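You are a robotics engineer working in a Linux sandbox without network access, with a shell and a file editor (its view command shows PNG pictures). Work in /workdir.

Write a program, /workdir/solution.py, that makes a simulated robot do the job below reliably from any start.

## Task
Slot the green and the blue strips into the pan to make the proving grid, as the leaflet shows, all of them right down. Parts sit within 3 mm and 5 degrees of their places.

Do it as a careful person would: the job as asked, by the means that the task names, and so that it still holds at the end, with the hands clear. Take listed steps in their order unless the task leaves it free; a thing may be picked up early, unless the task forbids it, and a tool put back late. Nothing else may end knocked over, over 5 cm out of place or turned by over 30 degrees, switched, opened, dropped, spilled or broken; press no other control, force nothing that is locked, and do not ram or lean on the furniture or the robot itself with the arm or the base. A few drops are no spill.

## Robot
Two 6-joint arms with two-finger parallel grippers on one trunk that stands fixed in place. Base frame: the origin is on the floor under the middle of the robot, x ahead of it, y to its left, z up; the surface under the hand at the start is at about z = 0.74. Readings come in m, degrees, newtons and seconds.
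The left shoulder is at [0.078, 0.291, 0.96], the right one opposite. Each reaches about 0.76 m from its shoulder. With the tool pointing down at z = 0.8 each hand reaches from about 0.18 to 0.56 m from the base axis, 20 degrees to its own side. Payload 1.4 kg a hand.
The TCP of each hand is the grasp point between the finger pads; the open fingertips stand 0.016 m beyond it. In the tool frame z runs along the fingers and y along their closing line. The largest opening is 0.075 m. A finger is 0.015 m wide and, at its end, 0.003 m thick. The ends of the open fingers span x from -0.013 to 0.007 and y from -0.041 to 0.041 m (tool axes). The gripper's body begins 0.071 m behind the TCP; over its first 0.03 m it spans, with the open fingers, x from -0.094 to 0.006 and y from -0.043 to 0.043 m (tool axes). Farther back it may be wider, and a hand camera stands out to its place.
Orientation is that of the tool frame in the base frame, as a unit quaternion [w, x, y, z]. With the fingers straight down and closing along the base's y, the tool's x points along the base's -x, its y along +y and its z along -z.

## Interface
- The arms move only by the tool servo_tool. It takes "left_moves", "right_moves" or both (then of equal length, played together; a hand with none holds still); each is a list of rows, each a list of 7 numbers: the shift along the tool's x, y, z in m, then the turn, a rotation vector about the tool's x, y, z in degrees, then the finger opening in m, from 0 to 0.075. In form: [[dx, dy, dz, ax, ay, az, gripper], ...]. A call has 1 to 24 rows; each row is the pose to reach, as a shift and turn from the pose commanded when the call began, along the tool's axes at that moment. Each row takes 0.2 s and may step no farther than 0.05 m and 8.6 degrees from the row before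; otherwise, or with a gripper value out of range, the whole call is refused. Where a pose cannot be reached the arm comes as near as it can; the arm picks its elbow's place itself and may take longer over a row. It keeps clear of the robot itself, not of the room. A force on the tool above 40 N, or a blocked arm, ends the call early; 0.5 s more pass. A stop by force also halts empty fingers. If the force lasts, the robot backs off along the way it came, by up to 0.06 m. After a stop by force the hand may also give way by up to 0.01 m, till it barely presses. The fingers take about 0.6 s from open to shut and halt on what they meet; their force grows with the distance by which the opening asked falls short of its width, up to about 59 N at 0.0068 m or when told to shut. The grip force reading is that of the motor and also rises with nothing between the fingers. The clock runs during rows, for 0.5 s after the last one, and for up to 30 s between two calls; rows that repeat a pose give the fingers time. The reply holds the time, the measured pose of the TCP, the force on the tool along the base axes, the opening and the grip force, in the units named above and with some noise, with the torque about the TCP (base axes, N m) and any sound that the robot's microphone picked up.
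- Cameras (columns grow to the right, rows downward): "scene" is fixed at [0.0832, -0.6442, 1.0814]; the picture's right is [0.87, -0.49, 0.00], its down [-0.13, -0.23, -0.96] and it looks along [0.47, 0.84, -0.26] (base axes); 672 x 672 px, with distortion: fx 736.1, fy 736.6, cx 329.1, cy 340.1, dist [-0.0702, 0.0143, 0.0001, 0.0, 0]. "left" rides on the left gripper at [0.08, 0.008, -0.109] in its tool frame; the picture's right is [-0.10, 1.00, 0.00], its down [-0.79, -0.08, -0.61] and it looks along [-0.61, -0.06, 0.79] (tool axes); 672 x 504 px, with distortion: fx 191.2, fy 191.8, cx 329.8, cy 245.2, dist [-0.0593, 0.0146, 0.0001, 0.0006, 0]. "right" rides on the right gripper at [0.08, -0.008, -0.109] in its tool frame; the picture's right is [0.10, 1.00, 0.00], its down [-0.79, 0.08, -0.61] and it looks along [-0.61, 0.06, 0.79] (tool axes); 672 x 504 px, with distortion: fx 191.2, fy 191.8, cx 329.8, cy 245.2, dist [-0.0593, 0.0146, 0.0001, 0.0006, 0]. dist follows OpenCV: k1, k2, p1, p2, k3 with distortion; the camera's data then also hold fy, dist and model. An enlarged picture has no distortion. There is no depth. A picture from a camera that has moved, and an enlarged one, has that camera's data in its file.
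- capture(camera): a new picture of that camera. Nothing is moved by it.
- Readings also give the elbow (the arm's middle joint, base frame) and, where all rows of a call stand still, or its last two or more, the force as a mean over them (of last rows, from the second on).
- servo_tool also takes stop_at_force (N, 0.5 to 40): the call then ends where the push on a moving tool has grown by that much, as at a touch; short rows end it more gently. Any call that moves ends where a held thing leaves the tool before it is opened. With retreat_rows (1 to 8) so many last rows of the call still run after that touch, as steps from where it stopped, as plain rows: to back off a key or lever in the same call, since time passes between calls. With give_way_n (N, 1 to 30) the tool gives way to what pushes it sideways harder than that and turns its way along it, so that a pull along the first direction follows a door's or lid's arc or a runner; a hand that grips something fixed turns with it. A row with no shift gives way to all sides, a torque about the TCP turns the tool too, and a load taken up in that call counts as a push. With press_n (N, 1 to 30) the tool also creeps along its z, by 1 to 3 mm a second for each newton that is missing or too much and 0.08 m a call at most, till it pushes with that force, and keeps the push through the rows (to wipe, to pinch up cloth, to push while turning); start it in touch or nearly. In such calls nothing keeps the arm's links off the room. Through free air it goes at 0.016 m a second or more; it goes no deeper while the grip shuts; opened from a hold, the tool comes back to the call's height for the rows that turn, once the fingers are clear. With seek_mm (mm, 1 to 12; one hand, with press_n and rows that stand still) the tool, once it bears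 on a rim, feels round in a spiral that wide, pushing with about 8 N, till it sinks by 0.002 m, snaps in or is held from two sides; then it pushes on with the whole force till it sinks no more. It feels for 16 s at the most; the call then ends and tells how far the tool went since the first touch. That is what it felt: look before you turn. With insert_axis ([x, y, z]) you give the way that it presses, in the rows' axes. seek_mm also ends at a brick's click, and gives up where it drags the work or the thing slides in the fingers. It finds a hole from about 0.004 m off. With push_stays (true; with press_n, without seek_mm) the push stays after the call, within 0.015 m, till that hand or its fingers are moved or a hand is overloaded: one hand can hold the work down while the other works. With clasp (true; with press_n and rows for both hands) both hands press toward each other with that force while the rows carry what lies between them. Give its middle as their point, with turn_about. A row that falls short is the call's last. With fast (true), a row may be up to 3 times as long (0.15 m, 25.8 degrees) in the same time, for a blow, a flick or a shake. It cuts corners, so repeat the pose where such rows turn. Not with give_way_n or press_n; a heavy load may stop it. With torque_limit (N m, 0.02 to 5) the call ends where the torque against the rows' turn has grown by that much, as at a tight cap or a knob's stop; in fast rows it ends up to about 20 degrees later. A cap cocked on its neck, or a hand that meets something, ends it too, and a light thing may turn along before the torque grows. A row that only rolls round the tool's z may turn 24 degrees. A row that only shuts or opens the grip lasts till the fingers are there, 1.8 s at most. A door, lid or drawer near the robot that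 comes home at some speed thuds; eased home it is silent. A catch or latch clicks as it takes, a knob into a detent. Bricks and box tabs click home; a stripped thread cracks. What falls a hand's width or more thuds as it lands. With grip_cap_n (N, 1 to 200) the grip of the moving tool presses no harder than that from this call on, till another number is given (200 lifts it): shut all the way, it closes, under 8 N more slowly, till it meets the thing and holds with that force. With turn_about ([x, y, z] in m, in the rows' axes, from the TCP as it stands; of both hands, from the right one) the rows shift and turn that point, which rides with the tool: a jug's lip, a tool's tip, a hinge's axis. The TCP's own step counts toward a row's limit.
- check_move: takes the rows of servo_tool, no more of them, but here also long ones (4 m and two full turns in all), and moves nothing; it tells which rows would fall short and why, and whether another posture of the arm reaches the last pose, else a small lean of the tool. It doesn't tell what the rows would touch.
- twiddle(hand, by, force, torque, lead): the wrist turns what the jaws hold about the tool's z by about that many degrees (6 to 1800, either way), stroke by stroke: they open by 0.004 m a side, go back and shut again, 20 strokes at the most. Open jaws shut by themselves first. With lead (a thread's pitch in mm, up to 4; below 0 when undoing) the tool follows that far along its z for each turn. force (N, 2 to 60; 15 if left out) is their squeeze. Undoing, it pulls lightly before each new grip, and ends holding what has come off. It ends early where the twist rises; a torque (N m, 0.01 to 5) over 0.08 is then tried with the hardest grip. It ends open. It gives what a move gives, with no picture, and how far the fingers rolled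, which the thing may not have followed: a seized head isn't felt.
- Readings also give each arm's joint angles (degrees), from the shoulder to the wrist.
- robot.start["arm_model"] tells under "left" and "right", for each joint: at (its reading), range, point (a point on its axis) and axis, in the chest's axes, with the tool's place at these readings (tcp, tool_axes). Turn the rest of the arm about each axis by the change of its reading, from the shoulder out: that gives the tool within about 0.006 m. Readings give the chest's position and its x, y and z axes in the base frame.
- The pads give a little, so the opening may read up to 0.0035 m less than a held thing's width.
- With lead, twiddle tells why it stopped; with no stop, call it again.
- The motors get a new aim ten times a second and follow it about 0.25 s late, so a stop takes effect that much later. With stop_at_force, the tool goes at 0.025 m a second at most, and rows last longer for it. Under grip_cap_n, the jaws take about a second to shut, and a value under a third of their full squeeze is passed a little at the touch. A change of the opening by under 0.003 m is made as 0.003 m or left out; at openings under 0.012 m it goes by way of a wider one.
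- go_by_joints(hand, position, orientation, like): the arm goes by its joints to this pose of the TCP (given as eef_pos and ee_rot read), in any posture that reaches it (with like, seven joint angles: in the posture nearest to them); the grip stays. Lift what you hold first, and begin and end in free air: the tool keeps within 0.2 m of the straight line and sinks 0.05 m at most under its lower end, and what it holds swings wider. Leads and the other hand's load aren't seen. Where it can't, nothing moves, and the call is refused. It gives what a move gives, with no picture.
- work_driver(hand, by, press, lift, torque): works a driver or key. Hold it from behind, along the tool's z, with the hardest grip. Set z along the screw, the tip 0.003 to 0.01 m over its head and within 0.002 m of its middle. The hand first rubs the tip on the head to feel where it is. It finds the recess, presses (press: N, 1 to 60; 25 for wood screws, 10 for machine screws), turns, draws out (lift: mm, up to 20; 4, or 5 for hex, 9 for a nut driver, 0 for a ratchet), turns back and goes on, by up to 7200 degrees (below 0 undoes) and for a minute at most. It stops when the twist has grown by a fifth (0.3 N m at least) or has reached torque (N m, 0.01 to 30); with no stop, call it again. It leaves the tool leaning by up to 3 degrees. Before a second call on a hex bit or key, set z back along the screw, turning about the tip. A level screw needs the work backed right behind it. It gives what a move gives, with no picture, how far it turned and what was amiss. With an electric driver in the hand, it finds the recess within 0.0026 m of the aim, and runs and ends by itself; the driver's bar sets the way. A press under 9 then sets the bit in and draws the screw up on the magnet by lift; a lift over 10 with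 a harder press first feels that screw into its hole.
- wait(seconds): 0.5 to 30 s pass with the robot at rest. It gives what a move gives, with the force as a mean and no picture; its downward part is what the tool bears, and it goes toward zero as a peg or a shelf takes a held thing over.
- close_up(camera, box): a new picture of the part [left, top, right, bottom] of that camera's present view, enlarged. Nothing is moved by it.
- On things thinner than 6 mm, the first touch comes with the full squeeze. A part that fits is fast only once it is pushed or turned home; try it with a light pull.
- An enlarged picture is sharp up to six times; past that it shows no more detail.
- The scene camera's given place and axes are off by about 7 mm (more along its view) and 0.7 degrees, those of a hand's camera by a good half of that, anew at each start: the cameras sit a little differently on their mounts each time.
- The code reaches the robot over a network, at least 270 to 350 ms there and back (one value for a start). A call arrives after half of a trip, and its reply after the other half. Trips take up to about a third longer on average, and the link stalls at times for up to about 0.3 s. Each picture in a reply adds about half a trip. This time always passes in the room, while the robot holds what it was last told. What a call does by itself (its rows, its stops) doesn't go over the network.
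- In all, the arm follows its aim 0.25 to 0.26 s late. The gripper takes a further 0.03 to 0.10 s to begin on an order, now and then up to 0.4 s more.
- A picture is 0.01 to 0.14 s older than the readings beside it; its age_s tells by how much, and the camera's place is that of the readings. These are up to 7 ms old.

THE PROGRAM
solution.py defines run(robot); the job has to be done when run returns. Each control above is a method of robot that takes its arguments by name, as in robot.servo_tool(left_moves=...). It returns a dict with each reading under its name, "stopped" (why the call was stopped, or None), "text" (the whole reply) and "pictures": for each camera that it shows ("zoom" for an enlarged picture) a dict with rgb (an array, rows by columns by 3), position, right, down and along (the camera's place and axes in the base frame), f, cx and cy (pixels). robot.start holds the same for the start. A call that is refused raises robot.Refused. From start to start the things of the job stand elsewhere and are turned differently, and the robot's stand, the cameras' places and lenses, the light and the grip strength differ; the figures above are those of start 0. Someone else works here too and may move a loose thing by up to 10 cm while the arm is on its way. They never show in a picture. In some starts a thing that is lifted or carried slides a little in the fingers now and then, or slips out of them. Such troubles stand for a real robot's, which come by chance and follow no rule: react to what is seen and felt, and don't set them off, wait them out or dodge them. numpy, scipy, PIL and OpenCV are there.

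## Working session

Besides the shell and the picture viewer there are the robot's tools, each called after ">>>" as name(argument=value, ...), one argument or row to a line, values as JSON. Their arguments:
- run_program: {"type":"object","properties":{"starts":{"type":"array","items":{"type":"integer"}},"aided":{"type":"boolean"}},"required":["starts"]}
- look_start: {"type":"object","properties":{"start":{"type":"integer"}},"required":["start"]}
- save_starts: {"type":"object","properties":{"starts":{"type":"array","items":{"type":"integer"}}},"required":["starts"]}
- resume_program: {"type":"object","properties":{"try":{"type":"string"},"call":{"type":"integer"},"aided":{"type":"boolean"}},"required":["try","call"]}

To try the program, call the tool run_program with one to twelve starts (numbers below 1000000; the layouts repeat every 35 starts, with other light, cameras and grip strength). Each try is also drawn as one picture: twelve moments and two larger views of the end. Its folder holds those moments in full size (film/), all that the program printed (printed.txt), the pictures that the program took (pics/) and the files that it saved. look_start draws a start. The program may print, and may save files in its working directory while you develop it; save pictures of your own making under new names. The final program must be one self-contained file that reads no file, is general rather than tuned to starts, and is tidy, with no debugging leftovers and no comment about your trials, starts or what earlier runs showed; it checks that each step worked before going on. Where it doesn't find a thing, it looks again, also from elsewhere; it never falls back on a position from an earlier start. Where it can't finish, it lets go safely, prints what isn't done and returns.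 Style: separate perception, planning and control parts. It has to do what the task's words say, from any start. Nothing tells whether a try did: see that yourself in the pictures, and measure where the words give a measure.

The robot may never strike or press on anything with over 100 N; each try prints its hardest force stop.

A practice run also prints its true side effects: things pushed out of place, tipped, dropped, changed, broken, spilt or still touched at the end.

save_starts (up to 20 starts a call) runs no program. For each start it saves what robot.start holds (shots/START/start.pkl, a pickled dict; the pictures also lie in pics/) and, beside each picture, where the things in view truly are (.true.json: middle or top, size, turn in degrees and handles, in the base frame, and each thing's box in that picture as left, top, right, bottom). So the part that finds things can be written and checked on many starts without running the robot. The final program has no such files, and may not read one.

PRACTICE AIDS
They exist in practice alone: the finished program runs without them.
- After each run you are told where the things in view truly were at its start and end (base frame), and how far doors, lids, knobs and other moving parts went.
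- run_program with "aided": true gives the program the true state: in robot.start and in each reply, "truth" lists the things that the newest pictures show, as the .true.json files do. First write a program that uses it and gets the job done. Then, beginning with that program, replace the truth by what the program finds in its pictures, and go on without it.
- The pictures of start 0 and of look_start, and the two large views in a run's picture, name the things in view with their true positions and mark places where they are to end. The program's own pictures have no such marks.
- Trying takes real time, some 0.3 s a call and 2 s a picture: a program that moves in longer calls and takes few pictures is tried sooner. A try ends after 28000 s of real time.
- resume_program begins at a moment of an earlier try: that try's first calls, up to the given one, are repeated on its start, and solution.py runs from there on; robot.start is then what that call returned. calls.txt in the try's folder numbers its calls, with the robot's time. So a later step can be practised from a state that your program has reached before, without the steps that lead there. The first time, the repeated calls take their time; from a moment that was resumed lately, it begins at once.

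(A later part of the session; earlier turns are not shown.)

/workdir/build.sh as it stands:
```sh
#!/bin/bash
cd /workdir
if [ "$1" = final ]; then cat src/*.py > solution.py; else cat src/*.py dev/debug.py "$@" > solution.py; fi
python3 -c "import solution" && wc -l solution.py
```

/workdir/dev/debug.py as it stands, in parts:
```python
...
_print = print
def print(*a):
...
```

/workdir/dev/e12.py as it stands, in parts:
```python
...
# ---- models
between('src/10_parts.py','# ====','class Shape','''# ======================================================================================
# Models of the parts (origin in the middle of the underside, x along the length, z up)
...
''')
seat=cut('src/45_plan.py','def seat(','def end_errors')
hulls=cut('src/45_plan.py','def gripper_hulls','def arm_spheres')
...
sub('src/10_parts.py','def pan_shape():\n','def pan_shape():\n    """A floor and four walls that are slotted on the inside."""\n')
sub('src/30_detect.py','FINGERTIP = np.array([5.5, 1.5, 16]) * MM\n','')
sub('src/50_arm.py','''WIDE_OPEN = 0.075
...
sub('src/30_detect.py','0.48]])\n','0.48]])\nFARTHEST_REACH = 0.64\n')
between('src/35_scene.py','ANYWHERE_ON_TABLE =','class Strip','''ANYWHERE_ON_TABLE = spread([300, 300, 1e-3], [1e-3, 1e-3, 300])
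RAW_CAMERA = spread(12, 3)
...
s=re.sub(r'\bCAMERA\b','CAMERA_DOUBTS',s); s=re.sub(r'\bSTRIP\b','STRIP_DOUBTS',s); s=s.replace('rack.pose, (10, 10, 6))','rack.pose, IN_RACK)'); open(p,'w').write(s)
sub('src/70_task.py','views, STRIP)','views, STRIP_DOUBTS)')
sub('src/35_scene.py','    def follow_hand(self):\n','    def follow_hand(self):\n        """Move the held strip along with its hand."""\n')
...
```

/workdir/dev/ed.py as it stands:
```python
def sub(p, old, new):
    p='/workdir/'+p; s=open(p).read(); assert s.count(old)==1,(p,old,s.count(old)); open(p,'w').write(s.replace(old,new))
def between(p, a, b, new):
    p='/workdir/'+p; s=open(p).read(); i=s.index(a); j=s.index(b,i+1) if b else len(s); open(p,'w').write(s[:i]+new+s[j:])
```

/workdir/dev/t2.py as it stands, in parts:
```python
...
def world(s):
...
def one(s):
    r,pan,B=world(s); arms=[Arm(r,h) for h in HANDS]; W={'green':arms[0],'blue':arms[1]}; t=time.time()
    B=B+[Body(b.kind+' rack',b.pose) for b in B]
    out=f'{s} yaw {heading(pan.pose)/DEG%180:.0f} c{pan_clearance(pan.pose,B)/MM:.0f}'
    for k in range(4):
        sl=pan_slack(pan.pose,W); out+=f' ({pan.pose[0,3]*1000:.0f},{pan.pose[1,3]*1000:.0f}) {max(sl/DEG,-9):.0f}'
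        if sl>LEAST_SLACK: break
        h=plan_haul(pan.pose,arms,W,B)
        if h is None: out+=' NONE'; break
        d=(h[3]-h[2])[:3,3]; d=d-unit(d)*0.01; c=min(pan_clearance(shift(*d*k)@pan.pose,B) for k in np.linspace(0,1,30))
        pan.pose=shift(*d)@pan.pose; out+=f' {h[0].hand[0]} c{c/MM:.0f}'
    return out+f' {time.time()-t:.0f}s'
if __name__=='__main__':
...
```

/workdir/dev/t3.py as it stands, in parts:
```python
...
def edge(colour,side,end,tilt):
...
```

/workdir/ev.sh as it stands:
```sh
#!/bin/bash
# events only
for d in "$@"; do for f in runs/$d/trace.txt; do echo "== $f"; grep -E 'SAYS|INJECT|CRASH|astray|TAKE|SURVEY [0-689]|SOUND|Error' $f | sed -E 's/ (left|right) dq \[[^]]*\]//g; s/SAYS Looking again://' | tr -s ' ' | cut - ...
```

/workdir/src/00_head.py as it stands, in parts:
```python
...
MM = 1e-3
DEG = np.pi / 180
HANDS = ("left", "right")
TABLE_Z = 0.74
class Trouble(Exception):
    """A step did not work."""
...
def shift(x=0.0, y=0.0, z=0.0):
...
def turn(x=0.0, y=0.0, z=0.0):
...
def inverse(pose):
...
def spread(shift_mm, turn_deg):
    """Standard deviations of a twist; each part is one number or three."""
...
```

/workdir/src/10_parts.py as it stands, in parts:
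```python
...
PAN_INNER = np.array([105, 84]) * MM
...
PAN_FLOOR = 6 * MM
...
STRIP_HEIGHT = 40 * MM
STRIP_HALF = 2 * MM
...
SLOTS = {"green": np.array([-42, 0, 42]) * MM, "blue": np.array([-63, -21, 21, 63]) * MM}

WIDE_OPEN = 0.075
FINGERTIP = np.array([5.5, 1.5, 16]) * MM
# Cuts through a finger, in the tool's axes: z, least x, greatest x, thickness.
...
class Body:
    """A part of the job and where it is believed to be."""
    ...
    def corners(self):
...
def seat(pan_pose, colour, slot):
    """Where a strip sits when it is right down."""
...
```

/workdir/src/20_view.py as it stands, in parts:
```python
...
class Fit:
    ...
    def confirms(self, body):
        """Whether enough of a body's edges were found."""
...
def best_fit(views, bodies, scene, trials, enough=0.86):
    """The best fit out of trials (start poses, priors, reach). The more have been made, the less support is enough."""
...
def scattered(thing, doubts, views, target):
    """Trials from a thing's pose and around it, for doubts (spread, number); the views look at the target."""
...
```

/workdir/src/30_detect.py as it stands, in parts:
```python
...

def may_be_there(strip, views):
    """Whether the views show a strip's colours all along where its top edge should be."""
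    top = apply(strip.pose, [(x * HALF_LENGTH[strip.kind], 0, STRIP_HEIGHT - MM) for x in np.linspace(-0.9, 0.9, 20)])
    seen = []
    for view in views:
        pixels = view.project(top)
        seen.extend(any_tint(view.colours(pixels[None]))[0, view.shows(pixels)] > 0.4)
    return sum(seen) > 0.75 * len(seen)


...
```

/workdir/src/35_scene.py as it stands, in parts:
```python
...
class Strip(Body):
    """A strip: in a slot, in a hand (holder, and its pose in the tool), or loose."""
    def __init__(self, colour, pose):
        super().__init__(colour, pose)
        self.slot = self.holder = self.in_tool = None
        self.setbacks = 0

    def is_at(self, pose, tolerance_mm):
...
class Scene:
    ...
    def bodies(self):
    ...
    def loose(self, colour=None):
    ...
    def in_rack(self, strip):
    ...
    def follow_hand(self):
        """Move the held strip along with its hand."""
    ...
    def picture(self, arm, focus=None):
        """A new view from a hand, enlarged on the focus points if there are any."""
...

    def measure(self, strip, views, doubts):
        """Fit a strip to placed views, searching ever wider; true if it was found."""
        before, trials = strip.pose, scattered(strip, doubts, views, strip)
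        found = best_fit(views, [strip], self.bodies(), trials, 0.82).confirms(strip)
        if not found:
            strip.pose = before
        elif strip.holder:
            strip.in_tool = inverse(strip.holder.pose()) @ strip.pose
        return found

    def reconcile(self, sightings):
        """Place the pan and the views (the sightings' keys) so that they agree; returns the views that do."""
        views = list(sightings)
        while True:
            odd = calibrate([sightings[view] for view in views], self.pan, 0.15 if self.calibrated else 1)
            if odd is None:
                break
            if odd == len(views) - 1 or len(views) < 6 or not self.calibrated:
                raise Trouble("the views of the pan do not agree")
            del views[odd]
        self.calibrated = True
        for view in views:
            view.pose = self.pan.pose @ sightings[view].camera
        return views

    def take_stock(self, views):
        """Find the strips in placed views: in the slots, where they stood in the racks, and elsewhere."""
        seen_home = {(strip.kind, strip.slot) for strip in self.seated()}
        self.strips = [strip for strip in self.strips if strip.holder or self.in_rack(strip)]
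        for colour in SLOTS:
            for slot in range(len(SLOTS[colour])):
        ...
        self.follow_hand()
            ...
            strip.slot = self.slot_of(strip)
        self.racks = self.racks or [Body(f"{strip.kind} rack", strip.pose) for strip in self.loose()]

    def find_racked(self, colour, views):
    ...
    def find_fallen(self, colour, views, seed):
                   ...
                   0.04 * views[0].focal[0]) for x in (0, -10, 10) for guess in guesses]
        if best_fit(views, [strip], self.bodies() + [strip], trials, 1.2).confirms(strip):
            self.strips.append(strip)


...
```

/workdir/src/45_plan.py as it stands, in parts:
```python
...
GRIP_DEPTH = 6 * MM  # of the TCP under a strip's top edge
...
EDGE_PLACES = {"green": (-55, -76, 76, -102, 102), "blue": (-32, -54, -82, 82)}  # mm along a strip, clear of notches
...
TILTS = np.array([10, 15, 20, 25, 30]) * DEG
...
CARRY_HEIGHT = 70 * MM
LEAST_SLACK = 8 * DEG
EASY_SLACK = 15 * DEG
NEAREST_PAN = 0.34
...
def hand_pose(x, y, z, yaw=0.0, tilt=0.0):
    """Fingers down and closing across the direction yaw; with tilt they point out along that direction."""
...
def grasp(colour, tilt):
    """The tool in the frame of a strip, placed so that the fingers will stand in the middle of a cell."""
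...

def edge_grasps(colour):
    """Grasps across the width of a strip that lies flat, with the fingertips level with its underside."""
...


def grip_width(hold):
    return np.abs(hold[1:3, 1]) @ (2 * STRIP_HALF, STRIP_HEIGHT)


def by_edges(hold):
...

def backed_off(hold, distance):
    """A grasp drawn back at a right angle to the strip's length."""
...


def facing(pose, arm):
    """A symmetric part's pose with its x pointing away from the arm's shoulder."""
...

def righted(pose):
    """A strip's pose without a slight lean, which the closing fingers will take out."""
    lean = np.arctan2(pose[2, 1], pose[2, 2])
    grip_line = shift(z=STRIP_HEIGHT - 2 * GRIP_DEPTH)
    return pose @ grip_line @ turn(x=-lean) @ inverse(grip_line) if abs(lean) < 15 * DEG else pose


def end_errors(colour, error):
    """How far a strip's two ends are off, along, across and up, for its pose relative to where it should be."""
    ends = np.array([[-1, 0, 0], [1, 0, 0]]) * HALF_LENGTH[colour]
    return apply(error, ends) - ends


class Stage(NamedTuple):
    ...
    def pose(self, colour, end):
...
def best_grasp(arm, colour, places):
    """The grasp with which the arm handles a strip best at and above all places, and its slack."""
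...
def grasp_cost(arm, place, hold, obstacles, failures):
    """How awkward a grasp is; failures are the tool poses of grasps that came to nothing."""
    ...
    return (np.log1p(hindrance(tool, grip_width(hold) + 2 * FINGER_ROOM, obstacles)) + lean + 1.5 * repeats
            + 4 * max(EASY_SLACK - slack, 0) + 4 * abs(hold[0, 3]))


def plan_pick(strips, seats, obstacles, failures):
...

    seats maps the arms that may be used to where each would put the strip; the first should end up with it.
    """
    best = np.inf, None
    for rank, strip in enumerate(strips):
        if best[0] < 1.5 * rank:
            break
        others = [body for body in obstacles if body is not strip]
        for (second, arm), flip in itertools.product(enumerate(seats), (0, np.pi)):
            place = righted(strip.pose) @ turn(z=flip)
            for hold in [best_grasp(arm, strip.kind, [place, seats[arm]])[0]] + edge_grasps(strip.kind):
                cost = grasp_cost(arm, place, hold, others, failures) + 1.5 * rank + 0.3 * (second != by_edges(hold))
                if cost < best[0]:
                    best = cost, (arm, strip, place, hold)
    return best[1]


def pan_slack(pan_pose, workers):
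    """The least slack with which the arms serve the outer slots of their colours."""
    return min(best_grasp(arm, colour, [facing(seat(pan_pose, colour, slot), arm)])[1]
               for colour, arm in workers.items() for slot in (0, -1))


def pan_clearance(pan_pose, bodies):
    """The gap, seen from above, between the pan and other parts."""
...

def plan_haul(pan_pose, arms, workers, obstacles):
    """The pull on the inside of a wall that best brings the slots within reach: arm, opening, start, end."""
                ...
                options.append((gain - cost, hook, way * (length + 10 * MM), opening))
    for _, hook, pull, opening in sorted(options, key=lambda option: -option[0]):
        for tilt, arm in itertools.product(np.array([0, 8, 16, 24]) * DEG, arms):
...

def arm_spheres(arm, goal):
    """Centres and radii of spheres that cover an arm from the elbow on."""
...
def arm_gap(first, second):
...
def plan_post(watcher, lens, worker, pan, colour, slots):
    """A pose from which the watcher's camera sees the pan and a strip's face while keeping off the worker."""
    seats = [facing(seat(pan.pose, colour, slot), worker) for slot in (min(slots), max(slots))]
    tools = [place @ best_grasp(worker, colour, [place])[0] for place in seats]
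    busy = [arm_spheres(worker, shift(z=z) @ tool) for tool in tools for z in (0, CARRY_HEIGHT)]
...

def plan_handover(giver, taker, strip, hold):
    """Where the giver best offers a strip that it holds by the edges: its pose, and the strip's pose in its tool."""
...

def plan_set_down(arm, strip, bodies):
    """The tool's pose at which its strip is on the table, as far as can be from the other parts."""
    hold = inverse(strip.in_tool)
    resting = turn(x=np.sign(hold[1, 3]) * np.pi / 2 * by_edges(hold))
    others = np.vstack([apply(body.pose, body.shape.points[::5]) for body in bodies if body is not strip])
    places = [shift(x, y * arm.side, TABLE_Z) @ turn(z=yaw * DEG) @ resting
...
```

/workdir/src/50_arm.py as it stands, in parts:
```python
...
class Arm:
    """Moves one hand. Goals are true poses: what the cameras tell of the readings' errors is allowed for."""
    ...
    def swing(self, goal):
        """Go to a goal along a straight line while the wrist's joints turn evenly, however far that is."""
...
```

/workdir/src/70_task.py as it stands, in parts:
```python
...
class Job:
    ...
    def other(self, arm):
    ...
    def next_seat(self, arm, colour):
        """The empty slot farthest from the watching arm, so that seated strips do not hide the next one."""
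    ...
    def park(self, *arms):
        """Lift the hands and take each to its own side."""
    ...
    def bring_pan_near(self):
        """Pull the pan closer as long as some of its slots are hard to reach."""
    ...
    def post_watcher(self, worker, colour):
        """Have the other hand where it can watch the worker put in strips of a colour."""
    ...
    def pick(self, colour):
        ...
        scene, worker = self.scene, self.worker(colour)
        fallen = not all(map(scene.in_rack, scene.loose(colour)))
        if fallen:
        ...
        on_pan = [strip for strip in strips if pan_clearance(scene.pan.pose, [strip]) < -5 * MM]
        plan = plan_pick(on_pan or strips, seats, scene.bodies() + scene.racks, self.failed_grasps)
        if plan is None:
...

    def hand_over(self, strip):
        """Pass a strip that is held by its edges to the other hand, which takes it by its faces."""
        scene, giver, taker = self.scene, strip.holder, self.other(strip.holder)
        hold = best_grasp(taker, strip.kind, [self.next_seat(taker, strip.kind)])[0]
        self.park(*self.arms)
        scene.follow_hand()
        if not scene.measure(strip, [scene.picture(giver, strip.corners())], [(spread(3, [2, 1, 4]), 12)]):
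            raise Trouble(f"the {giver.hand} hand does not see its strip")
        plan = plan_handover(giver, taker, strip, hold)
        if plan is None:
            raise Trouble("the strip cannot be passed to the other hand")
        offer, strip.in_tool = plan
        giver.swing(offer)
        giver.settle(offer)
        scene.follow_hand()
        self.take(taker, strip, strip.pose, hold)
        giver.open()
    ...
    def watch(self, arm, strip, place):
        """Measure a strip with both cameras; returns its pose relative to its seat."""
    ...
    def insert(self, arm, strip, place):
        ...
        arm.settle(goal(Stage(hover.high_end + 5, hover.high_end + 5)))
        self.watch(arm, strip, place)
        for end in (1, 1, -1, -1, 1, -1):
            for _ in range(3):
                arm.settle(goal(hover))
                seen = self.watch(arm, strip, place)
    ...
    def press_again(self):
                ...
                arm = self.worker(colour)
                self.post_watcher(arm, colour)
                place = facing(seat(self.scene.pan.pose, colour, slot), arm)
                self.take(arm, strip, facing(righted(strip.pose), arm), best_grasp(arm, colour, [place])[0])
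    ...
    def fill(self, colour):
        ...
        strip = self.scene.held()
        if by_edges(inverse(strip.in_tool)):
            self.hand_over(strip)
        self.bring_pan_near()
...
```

View /workdir/view/a.png

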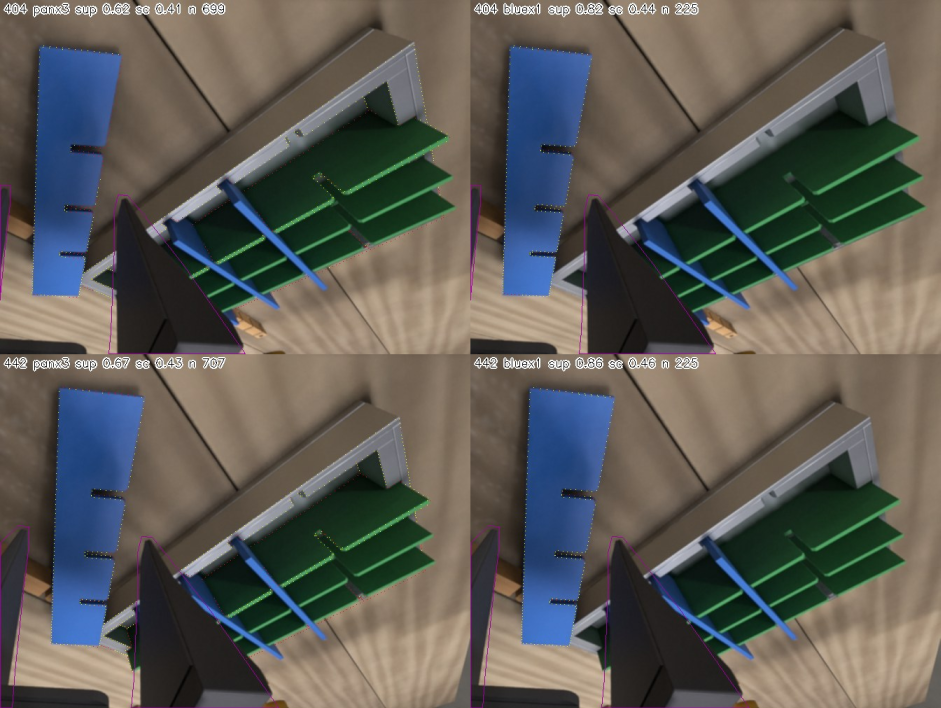

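```bash
cd /workdir/dev && cat > e13.py <<'E'
from ed import *
sub('src/10_parts.py','''
WIDE_OPEN = 0.075''','''TURNED_OVER = shift(z=STRIP_HEIGHT) @ turn(x=np.pi)

WIDE_OPEN = 0.075''')
# flat strips
sub('src/30_detect.py','def may_be_there(','''def levelled(strip):
    """A strip's pose, made quite level if it nearly lies flat."""
    if np.ptp(strip.corners()[:, 2]) > 12 * MM:
        return strip.pose
    middle, normal = shift(*strip.corners().mean(0)), strip.pose[:3, 1] * np.sign(strip.pose[2, 1])
    return middle @ turn(*np.cross(normal, (0, 0, 1))) @ inverse(middle) @ strip.pose


def may_be_there(''')
sub('src/35_scene.py','''trials, 1.2).confirms(strip):
''','''trials, np.inf).confirms(strip):
            strip.pose, strip.way_up_known = levelled(strip), False
''')
sub('src/35_scene.py','''        self.setbacks = 0
''','''        self.way_up_known = True
        self.setbacks = 0
''')
between('src/35_scene.py','    def measure(self','    def reconcile','''    def measure(self, strip, views, doubts):
        """Fit a strip to placed views, searching ever wider; true if it was found."""
        before, trials = strip.pose, scattered(strip, doubts, views, strip)
        if not best_fit(views, [strip], self.bodies(), trials, 0.82).confirms(strip):
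            strip.pose = before
            return False
        if strip.holder and not strip.way_up_known:
            trials = [({}, {strip: (strip.pose @ way, spread(1, 0.5))}, 5) for way in (np.eye(4), TURNED_OVER)]
            best_fit(views, [strip], self.bodies(), trials, np.inf)
            strip.way_up_known = True
        if strip.holder:
            strip.in_tool = inverse(strip.holder.pose()) @ strip.pose
        return True

''')
# grasps
between('src/45_plan.py','def edge_grasps','def grip_width','''def edge_grasp(x, side, tilt, depth):
    """A grasp across a strip's width, from the side of one face, with the fingertips a depth beyond the other."""
    return (shift(x * MM, 0, STRIP_HEIGHT / 2) @ turn(x=side * np.pi / 2)
            @ hand_pose(0, 0, -STRIP_HALF - depth * MM, tilt=tilt * DEG) @ shift(-2 * MM, 0, -FINGERTIP[2]))


def rescue_grasps(colour):
    """Grasps for a strip that lies flat or stands upside down."""
    flat = itertools.product(EDGE_PLACES[colour], (-1, 1), (0, 15, 30), (0, 4, 8))
    return [edge_grasp(*choice) for choice in flat] + [TURNED_OVER @ grasp(colour, tilt) for tilt in TILTS]


''')
sub('src/45_plan.py','''def backed_off(''','''def from_the_top(hold):
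    return hold[2, 2] < -0.6


def backed_off(''')
between('src/45_plan.py','def righted(','def end_errors','''def righted(pose):
    """A strip's pose without a slight lean, which the closing fingers will take out."""
    if pose[2, 2] < -0.5:
        return righted(pose @ TURNED_OVER) @ TURNED_OVER
    lean = np.arctan2(pose[2, 1], pose[2, 2])
    grip_line = shift(z=STRIP_HEIGHT - 2 * GRIP_DEPTH)
    return pose @ grip_line @ turn(x=-lean) @ inverse(grip_line) if abs(lean) < 15 * DEG else pose


''')
sub('src/45_plan.py','''            + 4 * max(EASY_SLACK - slack, 0) + 4 * abs(hold[0, 3]))''','''            + 4 * max(EASY_SLACK - slack, 0) + 4 * abs(hold[0, 3]) + 30 * abs(hold[1, 3]))''')
between('src/45_plan.py','    best = np.inf, None\n','def pan_slack','''    best = np.inf, None
    for rank, strip in enumerate(strips):
        if best[0] < 1.5 * rank:
            break
        others = [body for body in obstacles if body is not strip]
        strain = [0.3 * k + 4 * np.clip(LEAST_SLACK - best_grasp(arm, strip.kind, [seats[arm]])[1], 0, 0.5)
                  for k, arm in enumerate(seats)]
        for (k, arm), flip in itertools.product(enumerate(seats), (0, np.pi)):
            place = righted(strip.pose) @ turn(z=flip)
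            for hold in [best_grasp(arm, strip.kind, [place, seats[arm]])[0]] + rescue_grasps(strip.kind):
                cost = grasp_cost(arm, place, hold, others, failures) + 1.5 * rank + strain[k - by_edges(hold)]
                if cost < best[0]:
                    best = cost, (arm, strip, place, hold)
    return best[1]


''')
sub('src/45_plan.py','''the first should end up with it.
''','''the first should end up with it.
    A strip that is taken by its edges ends up in the other hand.
''')
between('src/45_plan.py','def plan_haul','    for _, hook, pull, opening in sorted','''def pan_merit(pan_pose, workers):
    """How good a place is for the pan: within easy reach, else at least nearer to that."""
    astray = np.hypot(pan_pose[0, 3] - NEAREST_PAN, pan_pose[1, 3])
    return np.clip(pan_slack(pan_pose, workers), 0, EASY_SLACK) - 0.2 * astray


def plan_haul(pan_pose, arms, workers, obstacles):
    """The pull on the inside of a wall that best brings the slots within reach: arm, opening, start, end."""
    options, present = [], pan_merit(pan_pose, workers)
    least_room = min(pan_clearance(pan_pose, obstacles) - 4 * MM, 3 * MM)
    for wall in range(4):
        square = pan_pose @ turn(z=wall * np.pi / 2)
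        if square[0, 0] < -0.5:
            continue
        hook = square @ shift(16 * MM - PAN_INNER[wall % 2], 0, PAN_FLOOR + FINGERTIP[2] + 6 * MM)
        opening = WIDE_OPEN if wall % 2 else 0.036
        for veer in np.array([0, -7, 7, -14, 14]) * DEG:
            way, room = -(square @ turn(z=veer))[:3, 0], 20 * MM
            for length in np.arange(0.02, 0.29, 0.02):
                moved = shift(*way * length) @ pan_pose
                if moved[0, 3] < min(NEAREST_PAN, pan_pose[0, 3] - 0.01):
                    break
                room, gain = min(room, pan_clearance(moved, obstacles)), pan_merit(moved, workers) - present
                cost = 0.15 * length + 0.02 * abs(veer) + 15 * max(least_room - room, 0) - 2 * room
                if gain > 0.1 * length:
                    options.append((gain - cost, hook, way * (length + 10 * MM), opening))
''')
sub('src/45_plan.py','''    seats = [facing(seat(pan.pose, colour, slot), worker) for slot in (min(slots), max(slots))]
''','''    seats = [facing(seat(pan.pose, colour, slot), worker) for slot in slots]
    seats = [place for place in seats if best_grasp(worker, colour, [place])[1] > 0] or seats
    seats = seats[0], seats[-1]
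''')
between('src/45_plan.py','def plan_handover','def plan_set_down','''def plan_handover(giver, taker, strip, holds):
    """How the giver best offers its strip for one of the holds: its pose, the strip's pose in its tool, the hold."""
    best = 0, None
    for flip, hold, roll in itertools.product((0, np.pi), holds, np.arange(0, 360, 15) * DEG):
        in_tool = strip.in_tool @ turn(z=flip)
        own = inverse(in_tool)
        if abs(own[0, 3] - hold[0, 3]) < 0.05 or max((turn(x=roll) @ tool)[2, 2] for tool in (own, hold)) > -0.35:
            continue
        for x, y, yaw in itertools.product((0.34, 0.4), (-0.08, 0, 0.08), np.arange(0, 360, 20) * DEG):
            place = shift(x, y, TABLE_Z + 0.135) @ turn(z=yaw) @ turn(x=roll) @ shift(z=-STRIP_HEIGHT / 2)
            slack = giver.slack(place @ own, place @ backed_off(own, 0.04))
            if slack > best[0]:
                slack = min(slack, taker.slack(place @ hold, place @ backed_off(hold, CARRY_HEIGHT)))
                best = max(best, (slack, (place @ own, in_tool, hold)), key=lambda entry: entry[0])
    return best[1]


''')
sub('src/45_plan.py','''    resting = turn(x=np.sign(hold[1, 3]) * np.pi / 2 * by_edges(hold))
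''','''    resting = min([np.eye(4), TURNED_OVER, turn(x=np.pi / 2), turn(x=-np.pi / 2)], key=lambda way: (way @ hold)[2, 2])
''')
between('src/70_task.py','        fallen = not all(map','        plan = plan_pick','''        on_pan = [strip for strip in scene.loose(colour) if pan_clearance(scene.pan.pose, [strip]) < -5 * MM]
        if not on_pan:
            self.bring_pan_near()
        if all(map(scene.in_rack, scene.loose(colour))):
            arms = [worker]
            self.post_watcher(worker, colour)
        else:
            arms = [worker, self.other(worker)]
            self.park(*arms)
        seats = {arm: self.next_seat(arm, colour) for arm in arms}
        strips = sorted(scene.loose(colour), key=lambda s: (scene.in_rack(s), abs((s.pose - scene.pan.pose)[1, 3])))
''')
between('src/70_task.py','    def hand_over','        giver.swing(offer)','''    def hand_over(self, strip):
        """Pass a strip to the other hand, which takes it a quarter turn nearer to its top edge."""
        scene, giver, taker = self.scene, strip.holder, self.other(strip.holder)
        self.park(*self.arms)
        if by_edges(inverse(strip.in_tool)):
            holds = [best_grasp(taker, strip.kind, [self.next_seat(taker, strip.kind)])[0]]
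            scene.follow_hand()
            if not scene.measure(strip, [scene.picture(giver, strip.corners())], [(spread(3, [2, 1, 4]), 12)]):
                raise Trouble(f"the {giver.hand} hand does not see its strip")
        else:
            holds = [edge_grasp(x, side, 0, 4) for x in EDGE_PLACES[strip.kind][:2] for side in (-1, 1)]
        plan = plan_handover(giver, taker, strip, holds)
        if plan is None:
            raise Trouble("the strip cannot be passed to the other hand")
        offer, strip.in_tool, hold = plan
''')
sub('src/70_task.py','''        self.watch(arm, strip, place)
        for end in''','''        self.watch(arm, strip, place)
        if not from_the_top(inverse(strip.in_tool)):
            raise Trouble(f"the {colour} strip is upside down")
        for end in''')
between('src/70_task.py','        if by_edges(inverse(strip.in_tool)):\n            self.hand_over','        self.post_watcher(arm, colour)\n        self.insert','''        for _ in range(2):
            if not from_the_top(inverse(strip.in_tool)):
                self.hand_over(strip)
        arm = strip.holder
        if best_grasp(arm, colour, [self.next_seat(arm, colour)])[1] < LEAST_SLACK:
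            self.bring_pan_near()
        place = self.next_seat(arm, colour)
''')
E
python3 e13.py; cd ..; ./build.sh dev/drop.py; awk 'length>120{print FILENAME": "FNR": "length}' src/*.py
cat > dev/t8.py <<'E'
from t2 import *
r,pan,B=world(0); arms=[Arm(r,h) for h in HANDS]
def pp(P): return f'{(P[:3,3]/MM).round()} {Rotation.from_matrix(P[:3,:3]).as_euler("ZYX",degrees=True).round()}'
for colour in SLOTS:
  for g in (0,1):
    for tilt in (10,25):
      st=Strip(colour,np.eye(4)); st.in_tool=inverse(TURNED_OVER@grasp(colour,tilt*DEG)); t=time.time()
      p=plan_handover(arms[g],arms[1-g],st,[edge_grasp(x, side, 0, 4) for x in EDGE_PLACES[colour][:2] for side in (-1, 1)])
      a=f'{arms[g].slack(p[0])/DEG:.0f},{arms[1-g].slack(p[0]@p[1]@p[2])/DEG:.0f} gap {arm_gap(*[tuple(v[2:] for v in arm_spheres(a,q)) for a,q in ((arms[g],p[0]),(arms[1-g],p[0]@p[1]@p[2]))])/MM:.0f} x {p[2][0,3]/MM:.0f}'
      st.in_tool=inverse(p[2]); p=plan_handover(arms[1-g],arms[g],st,[grasp(colour,10*DEG)])
      print(colour,g,tilt,a,'|',f'{arms[1-g].slack(p[0])/DEG:.0f},{arms[g].slack(p[0]@p[1]@p[2])/DEG:.0f} gap {arm_gap(*[tuple(v[2:] for v in arm_spheres(a,q)) for a,q in ((arms[1-g],p[0]),(arms[g],p[0]@p[1]@p[2]))])/MM:.0f}',pp(p[0]@p[1]),f'{time.time()-t:.0f}s')
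E
python3 dev/t8.py
```

```text
1805 solution.py
green 0 10 45,45 gap 12 x -74 | 22,29 gap 2 [334.  -8. 858.] [-40.   0. -30.] 18s
green 0 25 48,44 gap 6 x -53 | 30,34 gap 3 [334.  72. 858.] [-40.   0. -30.] 18s
green 1 10 45,46 gap 12 x -74 | 22,29 gap 2 [334.   8. 858.] [40.  0. 30.] 17s
green 1 25 48,44 gap 6 x -53 | 30,34 gap 3 [334. -72. 858.] [40.  0. 30.] 18s
blue 0 10 32,27 gap 3 x -30 | 23,30 gap 3 [351. -93. 865.] [-140.    0.   60.] 11s
blue 0 25 39,33 gap 5 x -30 | 23,30 gap 3 [351. -93. 865.] [-140.    0.   60.] 12s
blue 1 10 32,27 gap 3 x -30 | 23,30 gap 3 [351.  93. 865.] [140.   0. -60.] 12s
blue 1 25 39,33 gap 5 x -30 | 23,30 gap 3 [351.  93. 865.] [140.   0. -60.] 11s
```

```bash
cd /workdir/dev && python3 - <<'E'
from ed import *
sub('src/35_scene.py','''        self.racks = self.racks or [Body(f"{strip.kind} rack", strip.pose) for strip in self.loose()]
''','''        if not self.racks:
            self.racks = [Body(f"{strip.kind} rack", strip.pose) for strip in self.loose() if strip.pose[2, 2] > 0.95]
''')
E
cat > resume.py <<'E'

# ---- resume shim ----
_run2 = run
def run(robot):
    _print(sorted(robot.start), list(robot.start.get('pictures', {})))
    for hand in HANDS:
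        if hand not in robot.start.setdefault('pictures', {}):
            robot.start['pictures'][hand] = robot.capture(camera=hand)['pictures'][hand]
    _run2(robot)
E
cd ..; ./build.sh dev/resume.py; sed -n '453,455p' runs/023_start55/calls.txt | cut -c1-100
```

```text
1796 solution.py
453 1170.3 s servo_tool
454 1172.1 s servo_tool
455 1173.8 s servo_tool
```

>>> resume_program(
  try="023_start55",
  call=453,
  aided=true,
)

```text
start 55: the program ran to its end; ended at 1594 s after 147 calls; force stops 0; side effects: none; picture: runs/024_start55/film.png
truly, at the start (base frame, m): slotted pan middle [0.466, 0.047, 0.754], turned -105.0 degrees; long green strip middle [0.49, 0.21, 0.764], turned 0.0 degrees; long green strip middle [0.49, 0.246, 0.764], turned 0.0 degrees; long green strip middle [0.49, 0.282, 0.764], turned 0.0 degrees; short blue strip middle [0.49, -0.11, 0.764], turned 0.0 degrees; short blue strip middle [0.49, -0.146, 0.764], turned 0.0 degrees; short blue strip middle [0.49, -0.182, 0.764], turned 0.0 degrees; short blue strip middle [0.49, -0.218, 0.764], turned 0.0 degrees; brass screw cap middle [0.455, 0.495, 0.747], turned -90.0 degrees; small crock middle [0.535, -0.42, 0.812], turned 180.0 degrees; red knob middle [0.51, 0.425, 0.755], turned -90.0 degrees; press stand middle [0.515, 0.62, 0.781], turned -90.0 degrees; plunger middle [0.565, 0.495, 0.794], turned -90.0 degrees; brass noodle die middle [0.455, 0.745, 0.745], turned -90.0 degrees
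truly, at the end (base frame, m): slotted pan middle [0.35, 0.068, 0.754], turned -104.0 degrees; long green strip middle [0.391, 0.057, 0.767], turned -104.0 degrees; long green strip middle [0.35, 0.068, 0.767], turned -104.0 degrees; long green strip middle [0.309, 0.078, 0.767], turned -104.0 degrees; short blue strip middle [0.334, 0.007, 0.767], turned -14.0 degrees; short blue strip middle [0.345, 0.048, 0.767], turned -14.0 degrees; short blue strip middle [0.366, 0.129, 0.767], turned -14.0 degrees; short blue strip middle [0.355, 0.088, 0.767], turned -14.0 degrees; small crock middle [0.535, -0.42, 0.812], turned 180.0 degrees; red knob middle [0.51, 0.425, 0.755], turned -90.0 degrees; brass screw cap middle [0.455, 0.495, 0.747], turned -90.0 degrees; plunger middle [0.565, 0.495, 0.794], turned -90.0 degrees; press stand middle [0.515, 0.62, 0.781], turned -90.0 degrees
['arm_model', 'chest axes', 'chest position', 'left_ee_rot', 'left_eef_pos', 'left_elbow', 'left_finger_force', 'left_joint angles', 'left_moment', 'left_opening', 'left_wrist_force', 'pictures', "right joints allow a turn about the tool's z of", 'right_ee_rot', 'right_eef_pos', 'right_elbow', 'right_finger_force', 'right_joint angles', 'right_moment', 'right_opening', 'right_wrist_force', 'stopped', 'text', 'time_s', 'truth'] []
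```

>>> resume_program(
  try="023_start51",
  call=841,
  aided=true,
)

```text
start 51: the program ran to its end; ended at 2691 s after 161 calls; force stops 0; side effects: none; picture: runs/025_start51/film.png
truly, at the start (base frame, m): slotted pan middle [0.47, 0.123, 0.754], turned 172.0 degrees; long green strip middle [0.54, 0.26, 0.764], turned 0.0 degrees; long green strip middle [0.54, 0.296, 0.764], turned 0.0 degrees; long green strip middle [0.54, 0.332, 0.764], turned 0.0 degrees; short blue strip middle [0.54, -0.06, 0.764], turned 0.0 degrees; short blue strip middle [0.54, -0.096, 0.764], turned 0.0 degrees; short blue strip middle [0.54, -0.132, 0.764], turned 0.0 degrees; short blue strip middle [0.54, -0.168, 0.764], turned 0.0 degrees; brass screw cap middle [0.505, 0.545, 0.747], turned -90.0 degrees; small crock middle [0.585, -0.37, 0.812], turned -180.0 degrees; red knob middle [0.56, 0.475, 0.755], turned -90.0 degrees; press stand middle [0.565, 0.67, 0.781], turned -90.0 degrees; plunger middle [0.615, 0.545, 0.794], turned -90.0 degrees
truly, at the end (base frame, m): slotted pan middle [0.341, 0.145, 0.754], turned 167.0 degrees; long green strip middle [0.332, 0.104, 0.767], turned 167.0 degrees; long green strip middle [0.35, 0.186, 0.767], turned -13.0 degrees; long green strip middle [0.341, 0.145, 0.767], turned -13.0 degrees; short blue strip middle [0.402, 0.131, 0.767], turned 77.0 degrees; short blue strip middle [0.361, 0.14, 0.767], turned 77.0 degrees; short blue strip middle [0.32, 0.15, 0.767], turned 77.0 degrees; short blue strip middle [0.28, 0.16, 0.767], turned 77.0 degrees; small crock middle [0.585, -0.37, 0.812], turned -180.0 degrees; red knob middle [0.56, 0.475, 0.755], turned -90.0 degrees; brass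 screw cap middle [0.505, 0.545, 0.747], turned -90.0 degrees; plunger middle [0.615, 0.545, 0.794], turned -90.0 degrees
['arm_model', 'chest axes', 'chest position', 'left_ee_rot', 'left_eef_pos', 'left_elbow', 'left_finger_force', 'left_joint angles', 'left_moment', 'left_opening', 'left_wrist_force', 'pictures', "right joints allow a turn about the tool's z of", 'right_ee_rot', 'right_eef_pos', 'right_elbow', 'right_finger_force', 'right_joint angles', 'right_moment', 'right_opening', 'right_wrist_force', 'stopped', 'text', 'time_s', 'truth'] []
```

```bash
cd /workdir && W=130 ./ev.sh 024_start55 025_start51; grep -h -A3 -E 'PICKED.*opening 0.03' runs/02[45]_*/trace.txt | tr -s ' ' | cut -c1-130; ls runs/024_start55/film
```

```text
== runs/024_start55/trace.txt
[32] blue [468.7 -61.8 776.3] ypr [ 8.7 -0.1 161.5] astray 
[34] TAKE right [-25.1 -0. 6. ] ypr [180. -15. 0.] tool [444.1 -67.5 770.5] ypr [-166.4 14.3 -160.9]
[48] TAKE left [-30. 10. 20.] ypr [-180. 0. -90.] tool [358.6 24.1 880.3] ypr [ 40. 0.2 134.7]
[67] TAKE right [-21.5 0. 34. ] ypr [180. 30. 180.] tool [349. 57. 881.3] ypr [ -13.3 14.4 -116.3]
== runs/025_start51/trace.txt
[32] blue [ 363. -117.4 743.6] ypr [64.5 -0. 90. ] astray 
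[34] TAKE right [-30. 10. 20.] ypr [-180. 0. -90.] tool [ 368.1 -153.1 753.6] ypr [-115.5 0. 180. ]
[49] TAKE left [-26.4 0. 34. ] ypr [180. 10. 180.] tool [324.7 101.2 884.2] ypr [ 144.9 8.8 -149. ]
[58] PICKED blue [349.2 -11.3 887.6] ypr [-140. -0.2 135.3] opening 0.0391 47.0
[65] fit Strip bluex1 sup 0.83 sc 0.44 n 203 moved [ 1.8 -0.3 0.2 -0. 0.1 0.2] f=458 0.0s
[67] TAKE right [-21.5 0. 34. ] ypr [180. 30. 180.] tool [349. 57. 881.3] ypr [ -13.3 14.4 -116.3]
[71] fit View bluex1 sup 0.74 sc 0.30 n 103 moved [ 0.7 2.6 -0.5 -0. 0.3 -0.2] f=476 0.1s
--
[41] PICKED blue [ 363. -117.4 743.6] ypr [64.5 -0. 90. ] opening 0.0388 50.0
[47] fit Strip bluex1 sup 0.81 sc 0.43 n 198 moved [ 0.5 -0.1 -0.1 0.3 0.1 0.2] f=460 0.0s
[47] fit Strip bluex1 sup 0.81 sc 0.43 n 198 moved [ 0. 0. -0. 0. 0. -0.] f=460 0.0s
[49] TAKE left [-26.4 0. 34. ] ypr [180. 10. 180.] tool [324.7 101.2 884.2] ypr [ 144.9 8.8 -149. ]
00_0s.png
01_55s.png
02_106s.png
03_173s.png
04_253s.png
05_395s.png
06_548s.png
07_794s.png
08_934s.png
09_1155s.png
10_1352s.png
11_1594s.png
```

View /workdir/runs/024_start55/film.png

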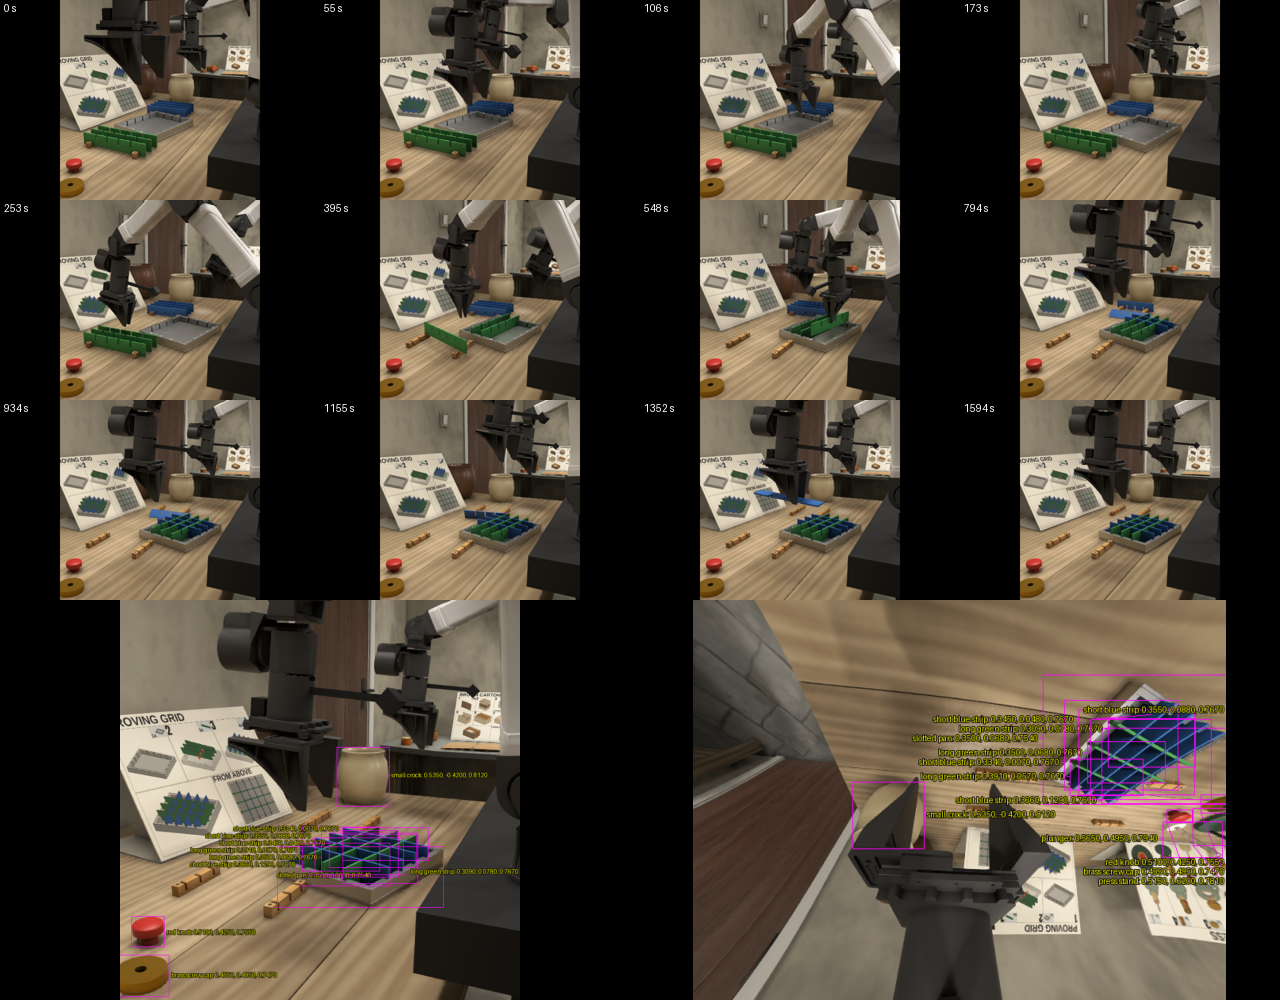

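```bash
cd /workdir && rm -rf dev/src_v3 && cp -r src dev/src_v3 && ./build.sh dev/drop.py && OMP_NUM_THREADS=1 python3 dev/t2.py | awk '{printf "%s:%s ", $1, $(NF-1)}'
```

```text
1806 solution.py
0:14 1:14 2:18 3:16 4:17 5:13 6:17 7:17 8:17 9:16 10:17 11:15 12:16 13:16 14:9 15:15 16:15 17:16 18:17 19:17 20:15 21:16 22:19 23:11 24:15 25:16 26:18 27:15 28:18 29:16 30:15 31:16 32:16 33:16 34:16 
```

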